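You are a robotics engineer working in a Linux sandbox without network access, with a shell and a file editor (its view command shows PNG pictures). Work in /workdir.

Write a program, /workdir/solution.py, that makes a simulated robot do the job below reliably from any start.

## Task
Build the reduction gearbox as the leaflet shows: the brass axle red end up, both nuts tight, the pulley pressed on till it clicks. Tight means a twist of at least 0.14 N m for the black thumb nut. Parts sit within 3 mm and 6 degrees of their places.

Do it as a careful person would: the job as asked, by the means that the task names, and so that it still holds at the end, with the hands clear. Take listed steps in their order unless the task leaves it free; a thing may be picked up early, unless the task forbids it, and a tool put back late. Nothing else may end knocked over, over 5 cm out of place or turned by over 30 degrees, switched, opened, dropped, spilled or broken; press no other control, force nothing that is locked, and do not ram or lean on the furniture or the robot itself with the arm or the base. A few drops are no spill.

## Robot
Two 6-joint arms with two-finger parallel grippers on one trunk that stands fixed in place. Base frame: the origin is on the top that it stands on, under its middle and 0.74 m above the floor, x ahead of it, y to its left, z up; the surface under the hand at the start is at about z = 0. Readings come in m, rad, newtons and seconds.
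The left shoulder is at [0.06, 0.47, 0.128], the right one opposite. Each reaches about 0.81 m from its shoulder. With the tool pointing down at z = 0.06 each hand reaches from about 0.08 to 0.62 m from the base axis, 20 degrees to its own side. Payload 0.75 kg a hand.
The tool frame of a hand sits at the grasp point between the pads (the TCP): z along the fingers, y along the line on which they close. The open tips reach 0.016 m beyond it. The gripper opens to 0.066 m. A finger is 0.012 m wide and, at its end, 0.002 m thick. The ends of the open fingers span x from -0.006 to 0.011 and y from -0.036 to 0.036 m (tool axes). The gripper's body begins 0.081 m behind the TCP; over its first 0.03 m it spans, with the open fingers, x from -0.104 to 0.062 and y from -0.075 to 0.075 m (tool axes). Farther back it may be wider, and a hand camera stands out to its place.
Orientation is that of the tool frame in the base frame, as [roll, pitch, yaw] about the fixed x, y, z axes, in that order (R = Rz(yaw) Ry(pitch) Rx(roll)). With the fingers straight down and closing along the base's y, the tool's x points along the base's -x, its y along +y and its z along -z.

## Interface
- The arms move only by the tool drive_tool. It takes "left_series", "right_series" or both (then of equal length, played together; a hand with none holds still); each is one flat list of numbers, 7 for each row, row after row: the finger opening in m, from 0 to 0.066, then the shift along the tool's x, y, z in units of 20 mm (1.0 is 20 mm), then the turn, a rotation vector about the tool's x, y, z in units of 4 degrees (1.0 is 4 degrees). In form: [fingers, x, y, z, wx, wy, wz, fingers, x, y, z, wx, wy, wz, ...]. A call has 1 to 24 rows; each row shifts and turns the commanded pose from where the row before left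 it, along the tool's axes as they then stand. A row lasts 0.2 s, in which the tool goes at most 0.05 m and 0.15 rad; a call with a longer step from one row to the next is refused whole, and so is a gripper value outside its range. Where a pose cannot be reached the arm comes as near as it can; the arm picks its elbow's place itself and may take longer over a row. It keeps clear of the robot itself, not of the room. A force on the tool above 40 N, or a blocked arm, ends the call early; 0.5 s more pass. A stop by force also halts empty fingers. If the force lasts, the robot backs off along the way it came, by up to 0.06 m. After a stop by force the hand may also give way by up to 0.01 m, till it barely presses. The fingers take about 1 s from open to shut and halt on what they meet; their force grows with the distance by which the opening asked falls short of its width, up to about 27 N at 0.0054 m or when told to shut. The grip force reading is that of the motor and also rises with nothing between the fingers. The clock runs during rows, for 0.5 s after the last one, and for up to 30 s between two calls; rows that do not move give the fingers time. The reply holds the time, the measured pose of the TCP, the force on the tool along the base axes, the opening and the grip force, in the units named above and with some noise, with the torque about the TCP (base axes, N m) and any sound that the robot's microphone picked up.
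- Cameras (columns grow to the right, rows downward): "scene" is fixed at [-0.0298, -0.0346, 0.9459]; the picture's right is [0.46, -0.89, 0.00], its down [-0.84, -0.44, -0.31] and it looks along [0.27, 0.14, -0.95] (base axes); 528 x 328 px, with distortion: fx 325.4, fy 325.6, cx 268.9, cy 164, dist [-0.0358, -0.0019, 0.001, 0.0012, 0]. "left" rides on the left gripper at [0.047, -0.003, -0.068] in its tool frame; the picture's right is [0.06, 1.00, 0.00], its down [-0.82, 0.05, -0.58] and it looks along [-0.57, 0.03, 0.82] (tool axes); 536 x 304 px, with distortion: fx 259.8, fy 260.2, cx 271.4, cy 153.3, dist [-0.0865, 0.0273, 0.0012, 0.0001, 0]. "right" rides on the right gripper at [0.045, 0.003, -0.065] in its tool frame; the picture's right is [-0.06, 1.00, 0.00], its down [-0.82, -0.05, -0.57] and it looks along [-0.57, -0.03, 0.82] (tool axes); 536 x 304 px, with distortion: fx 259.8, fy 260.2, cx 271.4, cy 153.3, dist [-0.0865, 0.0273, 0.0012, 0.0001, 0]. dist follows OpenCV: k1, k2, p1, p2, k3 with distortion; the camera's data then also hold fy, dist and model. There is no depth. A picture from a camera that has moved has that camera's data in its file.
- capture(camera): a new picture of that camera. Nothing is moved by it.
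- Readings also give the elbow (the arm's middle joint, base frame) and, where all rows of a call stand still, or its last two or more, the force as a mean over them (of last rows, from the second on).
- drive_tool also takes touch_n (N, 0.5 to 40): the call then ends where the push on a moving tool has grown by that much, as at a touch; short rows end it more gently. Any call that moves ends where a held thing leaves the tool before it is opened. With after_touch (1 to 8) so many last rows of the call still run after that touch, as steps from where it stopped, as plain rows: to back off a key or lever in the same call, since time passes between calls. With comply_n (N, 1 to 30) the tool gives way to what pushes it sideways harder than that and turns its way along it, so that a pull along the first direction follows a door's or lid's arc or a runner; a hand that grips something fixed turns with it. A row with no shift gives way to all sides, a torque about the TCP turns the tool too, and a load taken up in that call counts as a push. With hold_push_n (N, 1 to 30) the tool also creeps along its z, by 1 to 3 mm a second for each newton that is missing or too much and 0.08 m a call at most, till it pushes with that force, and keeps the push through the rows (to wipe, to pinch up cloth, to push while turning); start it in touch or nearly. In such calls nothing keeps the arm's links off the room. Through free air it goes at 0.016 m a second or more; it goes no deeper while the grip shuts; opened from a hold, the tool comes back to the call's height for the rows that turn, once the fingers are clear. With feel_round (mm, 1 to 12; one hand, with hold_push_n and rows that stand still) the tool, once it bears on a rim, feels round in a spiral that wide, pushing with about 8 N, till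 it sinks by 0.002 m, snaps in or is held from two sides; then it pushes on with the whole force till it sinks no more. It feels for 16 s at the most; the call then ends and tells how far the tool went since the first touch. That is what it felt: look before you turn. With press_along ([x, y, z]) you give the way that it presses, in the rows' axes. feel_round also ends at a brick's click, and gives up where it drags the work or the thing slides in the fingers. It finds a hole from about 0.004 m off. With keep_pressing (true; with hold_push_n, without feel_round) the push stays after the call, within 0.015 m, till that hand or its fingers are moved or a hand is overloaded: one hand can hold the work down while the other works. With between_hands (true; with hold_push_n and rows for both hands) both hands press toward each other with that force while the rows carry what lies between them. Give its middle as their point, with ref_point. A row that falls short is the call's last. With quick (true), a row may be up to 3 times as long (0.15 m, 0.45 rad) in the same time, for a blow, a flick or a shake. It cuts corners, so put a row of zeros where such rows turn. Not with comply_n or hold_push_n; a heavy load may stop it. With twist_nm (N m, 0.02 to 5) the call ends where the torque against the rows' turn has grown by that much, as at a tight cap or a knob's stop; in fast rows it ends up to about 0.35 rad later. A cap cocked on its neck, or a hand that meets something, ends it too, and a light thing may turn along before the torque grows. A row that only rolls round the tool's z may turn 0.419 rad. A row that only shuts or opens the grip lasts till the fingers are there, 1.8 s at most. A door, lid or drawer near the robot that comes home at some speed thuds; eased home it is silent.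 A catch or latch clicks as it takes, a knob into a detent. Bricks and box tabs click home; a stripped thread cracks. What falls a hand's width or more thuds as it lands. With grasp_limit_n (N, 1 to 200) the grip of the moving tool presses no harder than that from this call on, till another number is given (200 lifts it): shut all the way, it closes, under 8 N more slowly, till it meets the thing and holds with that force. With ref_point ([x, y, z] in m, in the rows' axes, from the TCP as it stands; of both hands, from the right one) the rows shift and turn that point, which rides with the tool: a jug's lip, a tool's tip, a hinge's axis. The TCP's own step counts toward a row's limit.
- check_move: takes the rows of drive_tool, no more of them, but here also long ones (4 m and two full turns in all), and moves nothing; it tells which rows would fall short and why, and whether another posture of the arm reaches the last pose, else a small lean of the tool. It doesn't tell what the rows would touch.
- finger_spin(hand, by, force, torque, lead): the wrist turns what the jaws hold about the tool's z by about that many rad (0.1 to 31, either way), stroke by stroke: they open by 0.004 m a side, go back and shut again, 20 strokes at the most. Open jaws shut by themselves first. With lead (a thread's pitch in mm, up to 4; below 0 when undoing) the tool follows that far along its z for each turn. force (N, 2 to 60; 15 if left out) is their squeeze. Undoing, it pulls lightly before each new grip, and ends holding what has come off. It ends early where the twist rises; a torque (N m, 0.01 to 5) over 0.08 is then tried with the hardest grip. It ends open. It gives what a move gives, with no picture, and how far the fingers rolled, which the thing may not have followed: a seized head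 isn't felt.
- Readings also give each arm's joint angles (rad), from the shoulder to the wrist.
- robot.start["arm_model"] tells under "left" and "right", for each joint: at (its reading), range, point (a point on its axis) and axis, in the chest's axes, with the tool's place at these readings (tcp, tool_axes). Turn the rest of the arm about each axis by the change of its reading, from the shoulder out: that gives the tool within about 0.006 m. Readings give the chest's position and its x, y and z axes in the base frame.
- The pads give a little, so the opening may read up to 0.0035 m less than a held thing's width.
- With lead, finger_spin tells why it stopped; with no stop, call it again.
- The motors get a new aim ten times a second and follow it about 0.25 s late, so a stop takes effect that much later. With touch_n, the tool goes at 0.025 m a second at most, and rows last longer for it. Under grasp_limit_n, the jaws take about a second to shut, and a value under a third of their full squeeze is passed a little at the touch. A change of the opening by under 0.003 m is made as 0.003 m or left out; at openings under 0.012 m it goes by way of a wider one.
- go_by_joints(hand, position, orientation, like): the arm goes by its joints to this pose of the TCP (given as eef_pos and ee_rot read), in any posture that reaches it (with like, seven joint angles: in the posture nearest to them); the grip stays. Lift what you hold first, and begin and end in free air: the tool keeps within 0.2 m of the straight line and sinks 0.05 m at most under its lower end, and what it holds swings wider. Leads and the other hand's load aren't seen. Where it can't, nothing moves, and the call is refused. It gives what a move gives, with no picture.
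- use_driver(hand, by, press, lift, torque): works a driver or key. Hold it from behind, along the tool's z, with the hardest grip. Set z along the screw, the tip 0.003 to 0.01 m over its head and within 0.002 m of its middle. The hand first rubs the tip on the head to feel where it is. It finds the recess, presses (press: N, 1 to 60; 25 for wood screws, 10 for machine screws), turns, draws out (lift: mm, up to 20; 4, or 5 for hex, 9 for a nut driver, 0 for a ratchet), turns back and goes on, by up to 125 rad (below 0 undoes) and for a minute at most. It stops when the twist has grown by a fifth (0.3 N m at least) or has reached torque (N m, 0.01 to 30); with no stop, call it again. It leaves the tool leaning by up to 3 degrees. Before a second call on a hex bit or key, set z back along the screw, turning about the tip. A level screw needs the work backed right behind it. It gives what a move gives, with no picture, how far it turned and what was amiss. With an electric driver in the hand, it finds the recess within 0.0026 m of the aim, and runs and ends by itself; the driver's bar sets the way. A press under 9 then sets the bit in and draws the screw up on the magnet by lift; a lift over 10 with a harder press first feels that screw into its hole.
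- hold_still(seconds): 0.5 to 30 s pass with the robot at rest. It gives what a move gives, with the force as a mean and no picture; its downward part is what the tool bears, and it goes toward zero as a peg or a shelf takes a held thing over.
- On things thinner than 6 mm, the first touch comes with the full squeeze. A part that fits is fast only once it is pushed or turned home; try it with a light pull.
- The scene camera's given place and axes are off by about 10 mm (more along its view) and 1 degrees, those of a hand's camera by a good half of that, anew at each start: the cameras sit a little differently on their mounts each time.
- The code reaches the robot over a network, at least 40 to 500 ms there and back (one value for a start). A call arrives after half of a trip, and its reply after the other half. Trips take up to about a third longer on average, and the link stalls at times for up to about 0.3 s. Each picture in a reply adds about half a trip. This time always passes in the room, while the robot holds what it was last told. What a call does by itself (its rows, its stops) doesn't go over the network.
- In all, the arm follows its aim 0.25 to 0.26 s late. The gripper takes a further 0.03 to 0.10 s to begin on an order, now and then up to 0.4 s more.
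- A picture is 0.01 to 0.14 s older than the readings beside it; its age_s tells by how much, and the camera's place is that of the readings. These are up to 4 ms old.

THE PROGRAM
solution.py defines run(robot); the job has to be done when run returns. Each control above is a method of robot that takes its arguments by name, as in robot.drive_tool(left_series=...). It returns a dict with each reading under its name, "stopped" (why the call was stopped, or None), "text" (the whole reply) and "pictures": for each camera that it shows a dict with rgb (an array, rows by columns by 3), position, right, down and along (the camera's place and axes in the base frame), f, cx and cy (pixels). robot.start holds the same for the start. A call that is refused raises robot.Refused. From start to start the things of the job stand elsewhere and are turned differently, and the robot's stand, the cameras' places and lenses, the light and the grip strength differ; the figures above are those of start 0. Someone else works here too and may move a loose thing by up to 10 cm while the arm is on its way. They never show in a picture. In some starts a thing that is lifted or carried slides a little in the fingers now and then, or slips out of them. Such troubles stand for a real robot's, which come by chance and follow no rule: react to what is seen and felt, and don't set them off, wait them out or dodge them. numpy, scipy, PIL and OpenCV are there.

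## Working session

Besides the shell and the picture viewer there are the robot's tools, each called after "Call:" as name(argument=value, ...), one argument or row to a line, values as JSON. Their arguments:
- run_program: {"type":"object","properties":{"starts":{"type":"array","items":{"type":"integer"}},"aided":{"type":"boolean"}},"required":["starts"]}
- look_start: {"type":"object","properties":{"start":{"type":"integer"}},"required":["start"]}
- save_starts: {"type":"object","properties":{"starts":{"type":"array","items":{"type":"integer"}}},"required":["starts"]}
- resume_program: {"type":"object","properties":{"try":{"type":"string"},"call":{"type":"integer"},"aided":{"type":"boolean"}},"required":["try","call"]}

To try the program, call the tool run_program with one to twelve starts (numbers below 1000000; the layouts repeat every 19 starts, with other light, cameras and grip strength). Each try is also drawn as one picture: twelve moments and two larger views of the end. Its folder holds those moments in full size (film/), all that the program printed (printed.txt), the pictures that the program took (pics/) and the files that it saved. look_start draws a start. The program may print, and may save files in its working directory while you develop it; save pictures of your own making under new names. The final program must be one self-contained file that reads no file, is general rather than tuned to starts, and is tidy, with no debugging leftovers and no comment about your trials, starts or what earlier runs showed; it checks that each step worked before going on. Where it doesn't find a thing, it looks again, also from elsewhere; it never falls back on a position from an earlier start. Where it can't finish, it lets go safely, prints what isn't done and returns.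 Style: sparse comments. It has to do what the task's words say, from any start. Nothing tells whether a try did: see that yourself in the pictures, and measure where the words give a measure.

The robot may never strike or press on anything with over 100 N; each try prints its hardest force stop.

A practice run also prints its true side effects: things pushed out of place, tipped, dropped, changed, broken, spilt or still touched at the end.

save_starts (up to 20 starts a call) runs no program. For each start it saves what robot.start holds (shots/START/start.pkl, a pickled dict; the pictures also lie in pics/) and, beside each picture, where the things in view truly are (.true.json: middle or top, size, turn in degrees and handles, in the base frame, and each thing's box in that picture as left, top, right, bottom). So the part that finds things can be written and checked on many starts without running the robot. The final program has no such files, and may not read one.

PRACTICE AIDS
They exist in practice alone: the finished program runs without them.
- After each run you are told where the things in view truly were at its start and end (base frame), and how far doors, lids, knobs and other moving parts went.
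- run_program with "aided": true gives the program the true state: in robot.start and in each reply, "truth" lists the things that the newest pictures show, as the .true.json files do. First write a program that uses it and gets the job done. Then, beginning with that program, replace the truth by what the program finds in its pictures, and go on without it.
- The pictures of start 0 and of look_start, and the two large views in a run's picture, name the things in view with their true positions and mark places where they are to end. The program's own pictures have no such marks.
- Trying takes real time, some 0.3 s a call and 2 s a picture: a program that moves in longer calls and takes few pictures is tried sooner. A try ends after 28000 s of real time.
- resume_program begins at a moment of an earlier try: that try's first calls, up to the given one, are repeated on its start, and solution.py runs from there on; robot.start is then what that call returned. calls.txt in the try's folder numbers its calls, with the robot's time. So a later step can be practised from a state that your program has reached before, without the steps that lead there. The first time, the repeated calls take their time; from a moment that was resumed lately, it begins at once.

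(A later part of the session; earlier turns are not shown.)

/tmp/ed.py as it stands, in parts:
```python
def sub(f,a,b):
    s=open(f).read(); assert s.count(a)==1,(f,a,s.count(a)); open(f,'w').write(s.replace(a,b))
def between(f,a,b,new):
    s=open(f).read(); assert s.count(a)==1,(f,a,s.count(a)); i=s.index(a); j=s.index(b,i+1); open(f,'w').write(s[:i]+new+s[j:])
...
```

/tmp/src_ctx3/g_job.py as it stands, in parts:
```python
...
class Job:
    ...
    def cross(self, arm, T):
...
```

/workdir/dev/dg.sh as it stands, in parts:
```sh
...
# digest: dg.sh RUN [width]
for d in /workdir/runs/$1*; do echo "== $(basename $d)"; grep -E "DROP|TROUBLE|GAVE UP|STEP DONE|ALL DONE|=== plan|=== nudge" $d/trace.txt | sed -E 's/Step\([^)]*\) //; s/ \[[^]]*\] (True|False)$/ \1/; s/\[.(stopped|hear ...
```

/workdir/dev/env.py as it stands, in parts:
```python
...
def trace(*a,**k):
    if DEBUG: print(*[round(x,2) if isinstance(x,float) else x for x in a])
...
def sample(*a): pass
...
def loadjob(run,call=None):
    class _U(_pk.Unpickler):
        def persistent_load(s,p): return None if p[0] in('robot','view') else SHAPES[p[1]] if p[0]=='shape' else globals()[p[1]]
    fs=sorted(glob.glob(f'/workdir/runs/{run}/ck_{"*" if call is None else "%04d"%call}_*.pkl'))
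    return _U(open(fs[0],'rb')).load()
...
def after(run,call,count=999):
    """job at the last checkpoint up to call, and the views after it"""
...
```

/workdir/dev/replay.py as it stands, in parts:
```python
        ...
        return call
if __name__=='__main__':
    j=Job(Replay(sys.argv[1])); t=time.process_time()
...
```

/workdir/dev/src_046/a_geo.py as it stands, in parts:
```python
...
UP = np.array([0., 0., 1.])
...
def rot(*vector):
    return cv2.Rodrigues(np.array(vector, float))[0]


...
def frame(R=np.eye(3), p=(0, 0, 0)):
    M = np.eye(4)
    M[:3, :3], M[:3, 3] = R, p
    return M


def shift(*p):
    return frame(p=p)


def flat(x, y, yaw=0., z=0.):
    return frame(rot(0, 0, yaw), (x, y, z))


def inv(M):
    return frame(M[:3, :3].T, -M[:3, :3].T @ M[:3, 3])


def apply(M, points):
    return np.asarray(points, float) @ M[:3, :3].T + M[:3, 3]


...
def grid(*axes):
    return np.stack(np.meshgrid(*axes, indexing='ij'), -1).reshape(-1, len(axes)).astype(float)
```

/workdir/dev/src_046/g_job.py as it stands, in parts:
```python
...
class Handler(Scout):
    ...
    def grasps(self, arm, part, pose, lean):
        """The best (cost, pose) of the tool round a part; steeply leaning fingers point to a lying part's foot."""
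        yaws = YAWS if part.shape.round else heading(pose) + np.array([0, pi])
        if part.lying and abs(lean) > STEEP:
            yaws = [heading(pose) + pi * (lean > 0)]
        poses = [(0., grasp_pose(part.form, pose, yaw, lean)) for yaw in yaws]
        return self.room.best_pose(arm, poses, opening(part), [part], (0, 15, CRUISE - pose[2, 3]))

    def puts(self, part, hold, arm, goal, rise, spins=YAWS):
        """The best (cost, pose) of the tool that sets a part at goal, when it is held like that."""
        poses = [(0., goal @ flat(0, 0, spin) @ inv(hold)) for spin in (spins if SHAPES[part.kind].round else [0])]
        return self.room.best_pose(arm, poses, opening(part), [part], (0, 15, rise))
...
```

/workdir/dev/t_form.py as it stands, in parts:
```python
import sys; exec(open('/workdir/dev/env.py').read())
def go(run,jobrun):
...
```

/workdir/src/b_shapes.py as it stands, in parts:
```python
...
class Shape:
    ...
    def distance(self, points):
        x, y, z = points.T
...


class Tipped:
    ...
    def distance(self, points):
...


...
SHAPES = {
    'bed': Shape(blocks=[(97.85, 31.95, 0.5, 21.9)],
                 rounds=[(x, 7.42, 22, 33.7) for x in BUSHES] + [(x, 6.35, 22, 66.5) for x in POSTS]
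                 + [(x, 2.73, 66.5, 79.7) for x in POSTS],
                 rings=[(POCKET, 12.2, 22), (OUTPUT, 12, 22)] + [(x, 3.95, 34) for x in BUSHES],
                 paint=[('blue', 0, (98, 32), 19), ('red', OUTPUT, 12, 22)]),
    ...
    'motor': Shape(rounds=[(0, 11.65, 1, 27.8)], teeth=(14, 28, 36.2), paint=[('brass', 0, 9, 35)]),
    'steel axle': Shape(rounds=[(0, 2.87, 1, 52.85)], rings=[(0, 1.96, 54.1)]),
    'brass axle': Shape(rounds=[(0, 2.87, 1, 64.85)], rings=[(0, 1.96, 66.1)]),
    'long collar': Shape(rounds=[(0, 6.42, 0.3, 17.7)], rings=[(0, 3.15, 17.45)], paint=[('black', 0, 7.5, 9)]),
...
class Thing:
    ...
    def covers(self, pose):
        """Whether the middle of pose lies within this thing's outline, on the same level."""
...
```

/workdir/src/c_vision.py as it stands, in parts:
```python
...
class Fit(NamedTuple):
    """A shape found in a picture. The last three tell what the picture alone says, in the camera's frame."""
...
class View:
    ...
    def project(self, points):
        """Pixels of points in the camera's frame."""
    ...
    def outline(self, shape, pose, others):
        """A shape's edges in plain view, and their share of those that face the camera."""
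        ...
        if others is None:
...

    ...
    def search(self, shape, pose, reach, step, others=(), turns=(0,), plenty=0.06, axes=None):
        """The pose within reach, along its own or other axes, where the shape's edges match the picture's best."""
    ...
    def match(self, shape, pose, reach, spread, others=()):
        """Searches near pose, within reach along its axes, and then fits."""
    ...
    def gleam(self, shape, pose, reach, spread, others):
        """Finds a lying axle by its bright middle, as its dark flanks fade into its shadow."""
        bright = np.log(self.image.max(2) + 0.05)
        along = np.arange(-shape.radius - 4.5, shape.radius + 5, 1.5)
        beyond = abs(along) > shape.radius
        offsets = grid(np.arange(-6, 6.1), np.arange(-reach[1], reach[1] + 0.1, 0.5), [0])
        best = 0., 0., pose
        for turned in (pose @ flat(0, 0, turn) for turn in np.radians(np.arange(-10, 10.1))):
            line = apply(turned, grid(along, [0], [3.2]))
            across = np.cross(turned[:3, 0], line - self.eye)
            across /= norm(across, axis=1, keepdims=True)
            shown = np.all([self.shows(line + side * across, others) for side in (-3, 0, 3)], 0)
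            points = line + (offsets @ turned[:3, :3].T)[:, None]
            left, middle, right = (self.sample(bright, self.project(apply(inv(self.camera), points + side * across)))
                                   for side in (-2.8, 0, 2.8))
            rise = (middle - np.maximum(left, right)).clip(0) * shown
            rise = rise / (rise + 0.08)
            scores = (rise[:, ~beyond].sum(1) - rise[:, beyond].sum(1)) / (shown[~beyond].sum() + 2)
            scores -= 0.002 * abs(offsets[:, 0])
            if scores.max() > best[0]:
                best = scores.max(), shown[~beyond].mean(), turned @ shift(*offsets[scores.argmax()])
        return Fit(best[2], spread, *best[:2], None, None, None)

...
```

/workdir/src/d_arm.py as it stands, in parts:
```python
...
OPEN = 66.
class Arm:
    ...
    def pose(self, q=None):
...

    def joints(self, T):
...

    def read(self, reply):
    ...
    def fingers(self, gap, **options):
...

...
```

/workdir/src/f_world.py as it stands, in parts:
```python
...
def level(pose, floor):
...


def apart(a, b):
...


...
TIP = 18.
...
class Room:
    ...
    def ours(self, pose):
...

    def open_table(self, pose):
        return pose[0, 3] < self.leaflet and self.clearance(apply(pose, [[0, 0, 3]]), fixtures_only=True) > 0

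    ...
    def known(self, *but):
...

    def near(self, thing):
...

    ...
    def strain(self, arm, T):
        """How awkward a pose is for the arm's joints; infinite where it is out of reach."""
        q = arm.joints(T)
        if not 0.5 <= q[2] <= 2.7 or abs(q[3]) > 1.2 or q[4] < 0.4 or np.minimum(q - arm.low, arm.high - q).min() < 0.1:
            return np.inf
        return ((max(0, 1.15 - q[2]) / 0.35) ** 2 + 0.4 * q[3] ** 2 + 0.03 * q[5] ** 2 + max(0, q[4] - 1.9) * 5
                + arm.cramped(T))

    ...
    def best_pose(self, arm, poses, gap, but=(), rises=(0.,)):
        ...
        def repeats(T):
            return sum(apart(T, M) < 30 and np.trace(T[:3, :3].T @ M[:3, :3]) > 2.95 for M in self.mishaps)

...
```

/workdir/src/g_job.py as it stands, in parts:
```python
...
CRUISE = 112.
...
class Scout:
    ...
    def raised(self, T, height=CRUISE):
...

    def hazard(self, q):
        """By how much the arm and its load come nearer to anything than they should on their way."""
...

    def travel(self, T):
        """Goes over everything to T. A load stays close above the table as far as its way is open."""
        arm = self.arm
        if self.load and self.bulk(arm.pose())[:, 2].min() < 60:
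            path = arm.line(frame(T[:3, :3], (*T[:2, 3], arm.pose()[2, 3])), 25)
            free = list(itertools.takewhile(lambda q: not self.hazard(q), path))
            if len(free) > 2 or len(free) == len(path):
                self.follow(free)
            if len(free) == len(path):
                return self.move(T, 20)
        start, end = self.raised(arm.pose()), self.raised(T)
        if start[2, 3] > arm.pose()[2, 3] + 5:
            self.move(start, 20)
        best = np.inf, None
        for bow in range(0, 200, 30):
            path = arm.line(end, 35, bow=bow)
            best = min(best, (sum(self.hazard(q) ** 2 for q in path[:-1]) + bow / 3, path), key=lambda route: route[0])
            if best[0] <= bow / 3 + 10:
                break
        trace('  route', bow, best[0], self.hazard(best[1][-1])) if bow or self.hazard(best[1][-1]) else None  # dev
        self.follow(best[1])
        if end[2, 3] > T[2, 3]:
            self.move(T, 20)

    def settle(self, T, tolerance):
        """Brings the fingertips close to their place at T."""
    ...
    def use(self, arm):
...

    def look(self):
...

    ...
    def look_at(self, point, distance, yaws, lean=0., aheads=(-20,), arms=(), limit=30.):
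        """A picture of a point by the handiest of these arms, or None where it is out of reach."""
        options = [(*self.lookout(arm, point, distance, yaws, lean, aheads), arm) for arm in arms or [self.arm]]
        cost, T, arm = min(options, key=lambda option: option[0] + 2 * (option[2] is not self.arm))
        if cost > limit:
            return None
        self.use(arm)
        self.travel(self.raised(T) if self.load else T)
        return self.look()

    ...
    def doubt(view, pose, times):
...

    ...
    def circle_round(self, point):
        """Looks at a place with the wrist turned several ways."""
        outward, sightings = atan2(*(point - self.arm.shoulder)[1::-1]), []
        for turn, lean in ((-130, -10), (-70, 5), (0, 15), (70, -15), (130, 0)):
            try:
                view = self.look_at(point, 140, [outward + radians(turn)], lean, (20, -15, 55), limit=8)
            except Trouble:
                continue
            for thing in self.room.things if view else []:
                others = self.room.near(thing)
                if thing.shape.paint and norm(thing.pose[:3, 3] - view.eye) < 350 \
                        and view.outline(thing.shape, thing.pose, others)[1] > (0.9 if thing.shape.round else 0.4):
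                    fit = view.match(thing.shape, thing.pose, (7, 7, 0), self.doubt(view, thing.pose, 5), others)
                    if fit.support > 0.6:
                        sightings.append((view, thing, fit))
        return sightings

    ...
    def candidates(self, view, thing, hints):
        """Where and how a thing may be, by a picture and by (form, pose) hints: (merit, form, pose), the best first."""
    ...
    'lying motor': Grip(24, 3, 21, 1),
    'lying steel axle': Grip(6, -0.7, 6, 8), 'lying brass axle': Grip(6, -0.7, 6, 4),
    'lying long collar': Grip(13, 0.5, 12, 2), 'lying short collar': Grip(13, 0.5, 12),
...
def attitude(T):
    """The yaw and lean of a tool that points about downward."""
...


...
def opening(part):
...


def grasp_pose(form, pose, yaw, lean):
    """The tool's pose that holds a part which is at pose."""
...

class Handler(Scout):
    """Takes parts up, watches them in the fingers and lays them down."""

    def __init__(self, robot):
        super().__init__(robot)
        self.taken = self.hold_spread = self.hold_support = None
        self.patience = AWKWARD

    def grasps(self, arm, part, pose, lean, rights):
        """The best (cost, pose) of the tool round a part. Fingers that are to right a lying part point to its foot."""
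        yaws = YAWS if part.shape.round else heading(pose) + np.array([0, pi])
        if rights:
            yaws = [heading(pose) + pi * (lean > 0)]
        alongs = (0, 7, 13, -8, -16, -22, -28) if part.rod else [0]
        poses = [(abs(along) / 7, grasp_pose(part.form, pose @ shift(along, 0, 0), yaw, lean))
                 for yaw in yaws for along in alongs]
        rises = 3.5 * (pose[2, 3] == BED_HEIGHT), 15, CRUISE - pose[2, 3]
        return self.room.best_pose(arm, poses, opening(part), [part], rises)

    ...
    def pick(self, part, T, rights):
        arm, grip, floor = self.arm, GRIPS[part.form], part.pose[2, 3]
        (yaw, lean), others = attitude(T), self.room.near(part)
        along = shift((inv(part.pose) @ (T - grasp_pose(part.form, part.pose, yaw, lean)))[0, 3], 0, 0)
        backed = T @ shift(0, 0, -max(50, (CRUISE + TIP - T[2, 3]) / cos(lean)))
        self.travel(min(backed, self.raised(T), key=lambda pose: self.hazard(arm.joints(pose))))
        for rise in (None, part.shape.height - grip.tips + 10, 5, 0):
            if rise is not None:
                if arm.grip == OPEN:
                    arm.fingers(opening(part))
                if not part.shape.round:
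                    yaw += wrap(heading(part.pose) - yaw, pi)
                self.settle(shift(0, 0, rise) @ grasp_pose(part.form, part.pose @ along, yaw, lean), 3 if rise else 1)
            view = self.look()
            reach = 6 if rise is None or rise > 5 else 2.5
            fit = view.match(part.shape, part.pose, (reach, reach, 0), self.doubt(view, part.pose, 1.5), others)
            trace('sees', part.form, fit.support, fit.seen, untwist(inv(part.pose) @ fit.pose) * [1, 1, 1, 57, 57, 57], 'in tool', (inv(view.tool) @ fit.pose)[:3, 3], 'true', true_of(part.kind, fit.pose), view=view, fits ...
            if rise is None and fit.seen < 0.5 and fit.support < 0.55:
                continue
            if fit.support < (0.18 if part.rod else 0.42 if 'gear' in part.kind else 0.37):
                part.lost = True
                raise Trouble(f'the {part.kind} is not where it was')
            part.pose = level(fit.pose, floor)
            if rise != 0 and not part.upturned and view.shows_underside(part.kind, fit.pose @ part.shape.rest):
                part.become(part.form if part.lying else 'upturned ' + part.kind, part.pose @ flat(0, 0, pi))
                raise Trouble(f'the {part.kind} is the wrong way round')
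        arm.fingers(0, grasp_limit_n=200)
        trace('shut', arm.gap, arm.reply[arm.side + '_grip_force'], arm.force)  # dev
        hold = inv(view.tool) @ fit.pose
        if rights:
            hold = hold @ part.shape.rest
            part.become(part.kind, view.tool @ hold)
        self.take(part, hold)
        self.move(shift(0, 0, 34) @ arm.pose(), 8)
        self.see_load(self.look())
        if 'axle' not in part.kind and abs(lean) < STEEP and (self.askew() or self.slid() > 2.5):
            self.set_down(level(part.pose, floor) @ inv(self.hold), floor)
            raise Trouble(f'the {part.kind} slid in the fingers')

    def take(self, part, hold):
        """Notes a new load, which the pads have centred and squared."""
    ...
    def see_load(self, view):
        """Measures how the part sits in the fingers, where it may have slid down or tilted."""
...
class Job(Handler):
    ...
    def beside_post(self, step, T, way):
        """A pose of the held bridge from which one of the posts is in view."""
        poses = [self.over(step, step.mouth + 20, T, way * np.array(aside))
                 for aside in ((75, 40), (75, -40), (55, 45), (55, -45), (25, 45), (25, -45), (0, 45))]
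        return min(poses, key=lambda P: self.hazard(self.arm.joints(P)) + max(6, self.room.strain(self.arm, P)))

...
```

```bash
cd /workdir && cat > /tmp/e5.py <<'EOF'
exec(open('dev/ed.py').read())
C='/workdir/src/c_vision.py'; W='/workdir/src/f_world.py'; A='/workdir/src/a_geo.py'
sub(C,"offsets = grid(np.arange(-6, 6.1), np.arange(-reach[1]","offsets = grid(np.arange(-reach[0], reach[0] + 0.1), np.arange(-reach[1]")
sub(C,"        return Fit(best[2], spread, *best[:2], None, None, None)",
"""        pose = self.search(shape, best[2], (reach[0], 0, 0), 0.5, others)
        return Fit(pose, spread, *best[:2], None, None, None)""")
between(G,"        alongs = (0, 7, 13","        rises = 3.5",'''        poses = [(0., grasp_pose(part.form, pose, yaw, lean)) for yaw in yaws]
        if part.rod:
            poses = [(abs(along) / 7 + abs(roll) / 8, pose @ round_rod(along, radians(roll)) @ inv(pose) @ T)
                     for _, T in poses for along in (0, 7, 13, -8, -16, -22, -28)
                     for roll in ([0] if rights else [0, 22, -22])]
''')
sub(G,'''class Handler(Scout):''','''def round_rod(along, roll):
    """The move of a grasp along a lying axle and round it."""
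    return shift(along, 0, 3 + abs(roll)) @ frame(rot(roll, 0, 0)) @ shift(0, 0, -3)


class Handler(Scout):''')
between(G,"        (yaw, lean), others = attitude(T)","            trace('sees'",'''        lean, others, planned = attitude(T)[1], self.room.near(part), part.pose
        backed = T @ shift(0, 0, -max(50, (CRUISE + TIP - T[2, 3]) / -T[2, 2]))
        self.travel(min(backed, self.raised(T), key=self.unease))
        for rise in (None, part.shape.height - grip.tips + 10, 5, 0):
            if rise is not None:
                if arm.grip == OPEN:
                    arm.fingers(opening(part))
                moved = shift(*(part.pose - planned)[:3, 3]) if part.shape.round else part.pose @ inv(planned)
                self.settle(shift(0, 0, rise) @ moved @ T, 3 if rise else 1)
            view = self.look()
            reach = 6 if rise is None or rise > 5 else 2.5
            along = 0 if part.rod and rise is not None else reach
            fit = view.match(part.shape, part.pose, (along, reach, 0), self.doubt(view, part.pose, 1.5), others)
''')
sub(G,'''        self.see_load(self.look())
        if 'axle' not in part.kind and abs(lean)''','''        view = self.look()
        if rights and 'axle' in part.kind:
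            self.take(part, inv(view.tool) @ view.search(part.shape, view.tool @ self.hold, (0, 0, 10), 0.5))
        self.see_load(view)
        if 'axle' not in part.kind and abs(lean)''')
sub(G,'''    def travel(self, T):''','''    def unease(self, T):
        return self.hazard(self.arm.joints(T)) + max(6, self.room.strain(self.arm, T))

    def travel(self, T):''')
sub(G,"        return min(poses, key=lambda P: self.hazard(self.arm.joints(P)) + max(6, self.room.strain(self.arm, P)))","        return min(poses, key=self.unease)")
sub(G,"""        trace('  route', bow, best[0], self.hazard(best[1][-1])) if bow or self.hazard(best[1][-1]) else None  # dev
""","""        trace('  route', bow, best[0], 'start', self.hazard(arm.q), 'max', max(map(self.hazard, best[1])), 'end', self.hazard(best[1][-1])) if bow or self.hazard(best[1][-1]) else None  # dev
        if max(map(self.hazard, best[1])) > self.hazard(arm.q) + 15:
            raise NoWay(f'the {arm.side} hand has no free way')
""")
sub(G,'''        self.use(arm)
        self.travel(self.raised(T) if self.load else T)
        return self.look()''','''        with suppress(NoWay):
            self.use(arm)
            self.travel(self.raised(T) if self.load else T)
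            return self.look()''')
sub(W,"apart(T, M) < 30 and","apart(T, M) < 90 and")
sub(W,"return pose[0, 3] < self.leaflet and self.clearance","return -30 < pose[0, 3] < self.leaflet and self.clearance")
EOF
python3 /tmp/e5.py; grep -n -A4 "class Trouble\|class Impasse" src/*.py; grep -h "route" runs/04[346]_start*/{trace,printed}.txt 2>/dev/null | awk '{print int($4/50)*50}' | sort -n | uniq -c | tr '\n' ';'; grep -h "route" runs/04[346]_start*/{trace,printed}.txt 2>/dev/null | awk '{print int($5)}' | sort -n | uniq -c | tr '\n' ';'
```

```text
src/a_geo.py:17:class Trouble(Exception):
src/a_geo.py-18-    """Something that did not work, and may be tried again."""
src/a_geo.py-19-
src/a_geo.py-20-
src/a_geo.py:21:class Impasse(Exception):
src/a_geo.py-22-    """Something that ends the job."""
src/a_geo.py-23-
src/a_geo.py-24-
src/a_geo.py-25-# ---------------------------------------------------------------- geometry
     42 0;      2 100;     39 0;      2 2;      1 6;      2 7;
```

```bash
cd /workdir && cat > /tmp/e6.py <<'EOF'
exec(open('dev/ed.py').read())
A='/workdir/src/a_geo.py'
sub(A,'''class Impasse(Exception):''','''class NoWay(Trouble):
    """A move that is not begun, as it would come too near something."""


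class Impasse(Exception):''')
EOF
python3 /tmp/e6.py; cat > /tmp/t11.py <<'EOF'
exec(open('/workdir/dev/env.py').read())
import time
def poles(self, shape, floor, others, most=4):
    axis = np.arange(-170, 170, 1.5, np.float32)
    centre = self.eye + 150 * self.camera[:3, 2]
    ground = grid(axis + centre[0], axis + centre[1], [floor]).reshape(len(axis), len(axis), 3)
    across = np.cross(ground - self.eye, UP)
    across *= 4.8 / norm(across, axis=2, keepdims=True)
    image, scores = np.log(self.image + 0.05), 0
    heights = np.linspace(3, shape.height - 1, 9)
    for z, weight in [*zip(heights, itertools.repeat(1)), (shape.height + 9, -1), (-9, -1)]:
        pixels = [self.project(apply(inv(self.camera), ground + z * UP + side * across)) for side in (-1, 0, 1)]
        left, middle, right = (self.sample(image, place) for place in pixels)
        rise = (np.minimum(norm(middle - left, axis=2), norm(middle - right, axis=2)) - 0.06).clip(0) * self.sample(self.free, pixels[1])
        rise *= ((middle - left) * (middle - right)).sum(2) > 0
        scores += weight * rise / (rise + 0.1) / 9
    for other in others:
        scores[other.shape.distance(apply(inv(other.pose), ground.reshape(-1, 3) + 8 * UP)).reshape(scores.shape) < 1] = 0
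    found = []
    while len(found) < most and scores.max() > 0.2:
        i, j = np.unravel_index(scores.argmax(), scores.shape)
        found.append((scores[i, j], flat(*ground[i, j, :2], 0, floor)))
        scores[np.hypot.outer(axis - axis[i], axis - axis[j]) < 12] = 0
    return found
for run,call,true in (('048_start0',315,(268,-115,0)),('048_start3',294,(199,321,0)),('048_start5',154,(212,324,0)),('048_start6',469,(134,184,22)),('048_start10',300,(205,221,0))):
    job,V=after(run,call,9)
    thing=[t for t in job.room.things if t.lost][0]; sh=SHAPES[thing.kind]; known=job.room.known(thing)
    print('==',run,thing.form,thing.pose[:3,3])
    for i,v in V.items():
        t=time.time(); out=[]
        for floor in (0,22):
            for sc,p in poles(v,sh,floor,known):
                if floor and not job.bed.covers(level(p,10)): continue
                f=v.match(sh,p,(5,5,0),job.doubt(v,p,1.5),known)
                hit=norm(f.pose[:3,3]-true)<9
                if hit or f.support>0.45: out.append(f"{'*' if hit else ''}{sc:.2f}/{f.support:.2f}/{f.seen:.1f}@{f.pose[:3,3].round().astype(int).tolist()}")
        seen=v.outline(sh,flat(*true[:2],0,true[2]),known)[1]
        print(i,f'vis {seen:.1f}',*out)
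print(time.time()-t)
EOF
python3 /tmp/t11.py
```

```text
== 048_start0 steel axle [ 272.65 -174.49    0.  ]
317 vis 1.0 0.81/0.56/1.0@[218, -350, 0] 0.76/0.82/0.4@[216, -196, 0] 0.74/0.79/0.4@[216, -197, 0] 0.68/0.57/1.0@[232, -347, 0]
319 vis 1.0 0.48/0.46/1.0@[230, -180, 0] 0.71/0.46/0.9@[182, -89, 22] 0.60/0.57/0.8@[216, -79, 22]
321 vis 0.0 0.85/0.69/0.3@[286, -197, 0] 0.74/0.74/0.2@[283, -216, 0] 0.72/0.55/1.0@[284, -347, 0] 0.65/0.68/1.0@[313, -188, -1]
323 vis 1.0 *0.73/0.76/1.0@[266, -116, 0] 0.71/0.50/0.7@[319, -303, 0] 0.71/0.78/0.5@[276, -303, 0] 0.70/0.65/0.5@[295, -303, 0]
325 vis 1.0 *0.75/0.66/1.0@[267, -117, 0] 0.61/0.60/0.8@[221, -80, 22]
327 vis 0.0 0.79/0.46/1.0@[263, -464, 0] 0.71/0.52/1.0@[228, -474, 0] 0.71/0.45/1.0@[212, -353, 0]
329 vis 0.0 0.85/0.57/1.0@[244, -340, 0] 0.84/0.63/1.0@[218, -390, 0] 0.78/0.54/1.0@[244, -386, 0]
331 vis 0.5 0.67/0.51/1.0@[223, -328, -1] 0.45/0.46/1.0@[246, -329, 1]
333 vis 0.0 0.30/0.59/1.0@[33, 21, 1] 0.25/0.46/1.0@[49, 14, 0] 0.62/0.46/0.9@[144, -97, 22] 0.53/0.49/0.9@[101, -84, 22]
== 048_start3 steel axle [178.63 263.03   0.  ]
296 vis 1.0 0.83/0.95/0.2@[234, 246, 0] 0.64/0.46/1.0@[213, 315, 0] 0.49/0.46/1.0@[213, 282, 0] 0.47/0.58/0.8@[300, 221, -1]
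299 vis 0.0
302 vis 0.4 0.80/0.74/0.9@[224, 266, 0] 0.70/0.48/1.0@[304, 240, 0] 0.59/0.46/0.8@[223, 297, 0]
304 vis 0.0
307 vis 1.0 0.63/0.56/1.0@[115, 509, 0]
309 vis 1.0 0.61/0.62/1.0@[198, 330, 1] 0.51/0.52/0.9@[218, 342, 0]
312 vis 1.0 0.66/0.97/0.3@[232, 238, 0]
316 vis 1.0 *0.75/0.89/1.0@[199, 319, 0] 0.72/0.45/0.9@[217, 296, 0]
319 vis 1.0 *0.72/0.84/1.0@[200, 319, 0] 0.67/0.63/0.9@[229, 337, 0] 0.67/0.49/0.9@[226, 298, 0]
== 048_start5 steel axle [162.86 289.19   0.  ]
156 vis 1.0 *0.86/0.84/1.0@[213, 323, 0] 0.68/0.55/1.0@[152, 195, 0] 0.65/0.60/0.8@[135, 191, -1]
160 vis 0.0 0.63/0.51/1.0@[6, 446, 1] 0.63/0.50/1.0@[-3, 457, 0] 0.45/0.46/1.0@[14, 437, 1]
164 vis 1.0 *0.70/0.77/1.0@[213, 323, 0]
167 vis 1.0 *0.81/0.61/0.9@[220, 324, 0] 0.57/0.57/0.5@[229, 253, 0]
171 vis 1.0
174 vis 0.0 0.79/0.95/0.3@[239, 248, 0] 0.74/0.57/0.9@[124, 194, 0] 0.70/0.54/0.8@[141, 187, 0] 0.65/0.50/1.0@[160, 185, 0]
176 vis 1.0 *0.75/0.87/1.0@[212, 324, 0] 0.63/0.54/0.9@[226, 333, 0] *0.51/0.65/1.0@[212, 329, 0]
179 vis 1.0 *0.59/0.64/1.0@[211, 331, 1] 0.42/0.51/0.3@[115, 513, 0]
181 vis 1.0 0.70/0.68/0.8@[234, 331, 0] 0.68/0.53/0.7@[230, 253, 0] 0.62/0.52/0.7@[231, 291, 0]
== 048_start6 brass axle [ 73.13 203.02   0.  ]
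471 vis 1.0 *0.76/0.84/1.0@[130, 181, 22] 0.67/0.64/1.0@[147, 144, 22] *0.62/0.69/0.9@[135, 179, 21] 0.59/0.61/1.0@[161, 116, 22]
474 vis 0.0 0.27/0.57/0.7@[-42, 24, 0]
477 vis 1.0 0.58/0.54/1.0@[105, 224, 0] 0.49/0.60/0.9@[128, 230, -1] *0.73/0.69/1.0@[131, 180, 22] 0.72/0.69/0.8@[151, 144, 22] 0.70/0.50/1.0@[127, 173, 22] 0.66/0.45/0.8@[118, 216, 22]
479 vis 0.0 0.46/0.62/0.4@[-46, 21, 0] *0.70/0.76/0.4@[130, 180, 22] 0.67/0.64/0.8@[164, 114, 22] 0.59/0.64/0.8@[150, 141, 22]
481 vis 0.8 *0.78/0.68/0.7@[126, 188, 22] 0.74/0.52/0.8@[160, 140, 21] 0.69/0.52/1.0@[168, 125, 22] *0.66/0.82/0.8@[129, 180, 22]
483 vis 0.0 0.49/0.47/0.9@[218, 387, 0] 0.37/0.53/0.8@[221, 374, 0]
485 vis 0.0 0.76/0.89/0.9@[227, 354, 0] 0.74/0.54/0.9@[227, 308, 0] 0.70/0.77/0.8@[231, 339, 0] 0.61/0.72/0.8@[222, 337, 0]
488 vis 0.0
492 vis 0.3
== 048_start10 steel axle [168.2  174.72   0.  ]
302 vis 1.0 *0.76/0.88/1.0@[205, 221, 0] 0.68/0.47/0.8@[171, 241, 0] 0.66/0.91/0.2@[186, 200, 0]
304 vis 1.0 *0.85/0.84/1.0@[205, 221, 0] 0.81/0.98/0.2@[192, 200, 0] 0.60/0.57/0.5@[196, 201, 0]
306 vis 1.0 0.81/0.58/0.9@[191, 233, 0] 0.65/0.64/0.8@[192, 200, 0]
308 vis 0.0
311 vis 1.0 0.73/0.98/0.2@[183, 203, 0] *0.56/0.81/1.0@[205, 222, -1] 0.52/0.46/0.8@[186, 236, 0]
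314 vis 0.1 0.31/0.57/1.0@[116, 564, 0]
316 vis 0.0
318 vis 0.4 0.53/0.52/0.9@[170, 242, 0]
320 vis 1.0 *0.85/0.88/1.0@[204, 221, 0] 0.62/0.49/1.0@[31, -28, 1]
0.33293747901916504
```

```bash
cd /workdir && nproc && cat > dev/t_find.py <<'EOF'
import sys,re,time
exec(open('/workdir/dev/env.py').read())
MANUAL={('048_start0',310):('steel axle',(266,-117,0),0),('048_start3',290):('steel axle',(199,319,0),0),('048_start5',150):('steel axle',(212,324,0),0),
 ('048_start6',465):('brass axle',(130,181,22),0),('048_start10',296):('steel axle',(205,221,0),0),('048_start1',156):('lying steel axle',(366,244,0),None)}
def cases(pattern):
    for d in sorted(glob.glob('/workdir/runs/'+pattern)):
        run=os.path.basename(d); T=open(d+'/trace.txt').read().split('\n'); cur=None
        for l in T+['[0] GAVE UP']:
            if not l.startswith('['): continue
            n=int(l[1:l.index(']')])
            if 'DROP' in l or 'slipped' in l: cur=[run,n,[],None]
            elif cur and '] search' in l:
                cur[2].append(n); m=re.search(r"'([a-z ]+)', array\(\[([^]]*)\]\), ([-0-9.]+)",l)
                if m: cur[3]=(m[1],tuple(float(x) for x in m[2].split(',')),float(m[3]))
            elif cur and ('=== plan' in l or 'GAVE UP' in l or 'out of reach' in l):
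                cur[3]=MANUAL.get((run,cur[1]),cur[3] if 'GAVE UP' not in l else None)
                if cur[2] and cur[3]: yield cur
                cur=None
def one(case):
    cv2.setNumThreads(1)
    run,n,ids,(form,p,h)=case
    job,V=after(run,ids[0]-1,MOST); 
    thing=[t for t in job.room.things if t.lost and t.kind in form][0]; thing.shape=SHAPES[thing.form]
    out=[];hit=vis=fp=0
    for i,v in V.items():
        if i not in ids: continue
        c=job.candidates(v,thing,[]); P=flat(*p[:2],h or 0,p[2])
        seen=v.outline(SHAPES[form],P,job.room.known(thing))[1]>0.7 and norm(v.eye-P[:3,3])<350
        good=[k for k,(m,f,q) in enumerate(c) if f==form and norm(q[:3,3]-p)<12]
        bad=[(m,f,q) for m,f,q in c[:2] if apart(q,P)>25 and job.room.ours(q)]
        vis+=seen; hit+=bool(good) and good[0]<2 and seen; fp+=len(bad)
        out.append((f'{c[good[0]][0]*100:.0f}' if good else '-' if seen else '.')+''.join(f'!{f[0]}{m*100:.0f}' for m,f,q in bad))
    return f'{run[9:]}:{n} {form[0]}{p[2]:.0f} '+' '.join(out),hit,vis,fp,len(out)
MOST=14
if __name__=='__main__':
    if len(sys.argv)>2: exec(sys.argv[2])
    from multiprocessing import Pool
    R=Pool(os.cpu_count()).map(one,list(cases(sys.argv[1])),1)
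    for r in R:
        if r[1]<r[2] or r[3]: print(r[0])
    print('hit/vis/fp/views',np.sum([r[1:] for r in R],0),'cases without hit',sum(r[1]==0 for r in R),'of',len(R))
EOF
cat > /tmp/e7.py <<'EOF'
exec(open('dev/ed.py').read())
B='/workdir/src/b_shapes.py'
sub(B,"rings=[(0, 1.96, 54.1)]),","rings=[(0, 1.96, 54.1)],\n                        paint=[('odd', 0, 3.5, z) for z in (14, 32, 49)]),")
sub(B,"rings=[(0, 1.96, 66.1)]),","rings=[(0, 1.96, 66.1)],\n                        paint=[('odd', 0, 3.5, 16), ('odd', 0, 3.5, 40), ('red', 0, 3.5, 61)]),")
sub(G,"if thing.shape.paint and norm(thing.pose","if 'axle' not in thing.kind and norm(thing.pose")
EOF
python3 /tmp/e7.py; export OMP_NUM_THREADS=1; time python3 dev/t_find.py '048_*'
```

```text
2
0:149 l0 . - . . 76 79 82
0:310 s0 -!s42 -!s42 .!s47 - - . . . . - . . . .!s44
10:158 l0 . 78 83!l52 83!l57
10:296 s0 78 62 - . 68 .!s55 . . 80 69 85 79 . .
16:197 l22 73 70!s49 69
16:313 l0 54!s49 79 82
16:347 l22 - - 75 74 74
3:290 s0 - . . . - 70!s52 49 79 75 - . . . .
5:150 s0 - . 59 - 47 . 73 -!s51 77 - . . . .
6:149 l0 78!s44 78 81
6:249 l22 .!s58!s48 73 72!s61 78
6:310 l22 - - 74 73
6:370 l0 . 64 73 75
6:465 b22 - . 48 . - . . . . - 56 81 . .
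9:155 l22 75 76 -
9:588 l0 . 60 71 56 -
hit/vis/fp/views [ 60  84  15 146] cases without hit 2 of 22
real	2m41.258s
user	5m13.489s
sys	0m0.366s
```

```bash
cd /workdir && ls && wc -l src/*.py && cat build.sh && ls dev && ls runs | tail -20
```

```text
__pycache__
build.sh
dev
pics
runs
shots
solution.py
src
start0
    95 src/a_geo.py
   211 src/b_shapes.py
   338 src/c_vision.py
   262 src/d_arm.py
    51 src/e_calib.py
   193 src/f_world.py
  1055 src/g_job.py
  2205 total
#!/bin/bash
# build.sh final | build.sh [try call [extra.py]]
cd /workdir
if [ "$1" = final ]; then cat src/*.py | grep -v '# dev$' > solution.py
else cat src/*.py dev/log.py $3 > solution.py; [ -n "$2" ] && echo "RESUME=('$1',$2)" >> solution.py; fi
python -m py_compile solution.py && wc -l solution.py
aims.py
base0.py
bed0.py
bed1.py
cal.pkl
calls.py
dg.sh
ed.py
edges.pkl
env.py
err.py
fing.py
fing2.py
kin0.py
log.py
lying.pkl
mont.py
parts0.py
rd.py
refine.py
replay.py
sheet.py
src_025
src_026
src_028
src_031
src_041
src_042
src_044
src_046
stat.py
stiff.py
t_drop.py
t_edges.py
t_find.py
t_form.py
t_gleam.py
t_hunt.py
t_ly.py
t_nut.py
t_reach.py
t_rel.py
t_route.py
t_stair.py
t_survey.py
t_teeth.py
tb.sh
trk.py
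v0.py
vs.py
x_drop.py
x_few.py
x_fine.py
x_flip.py
x_nb.py
x_push.py
x_reach.py
046_start68
046_start69
046_start70
046_start71
046_start72
046_start73
046_start74
046_start75
046_start76
046_start77
046_start78
047_start73
048_start0
048_start1
048_start10
048_start16
048_start3
048_start5
048_start6
048_start9
```

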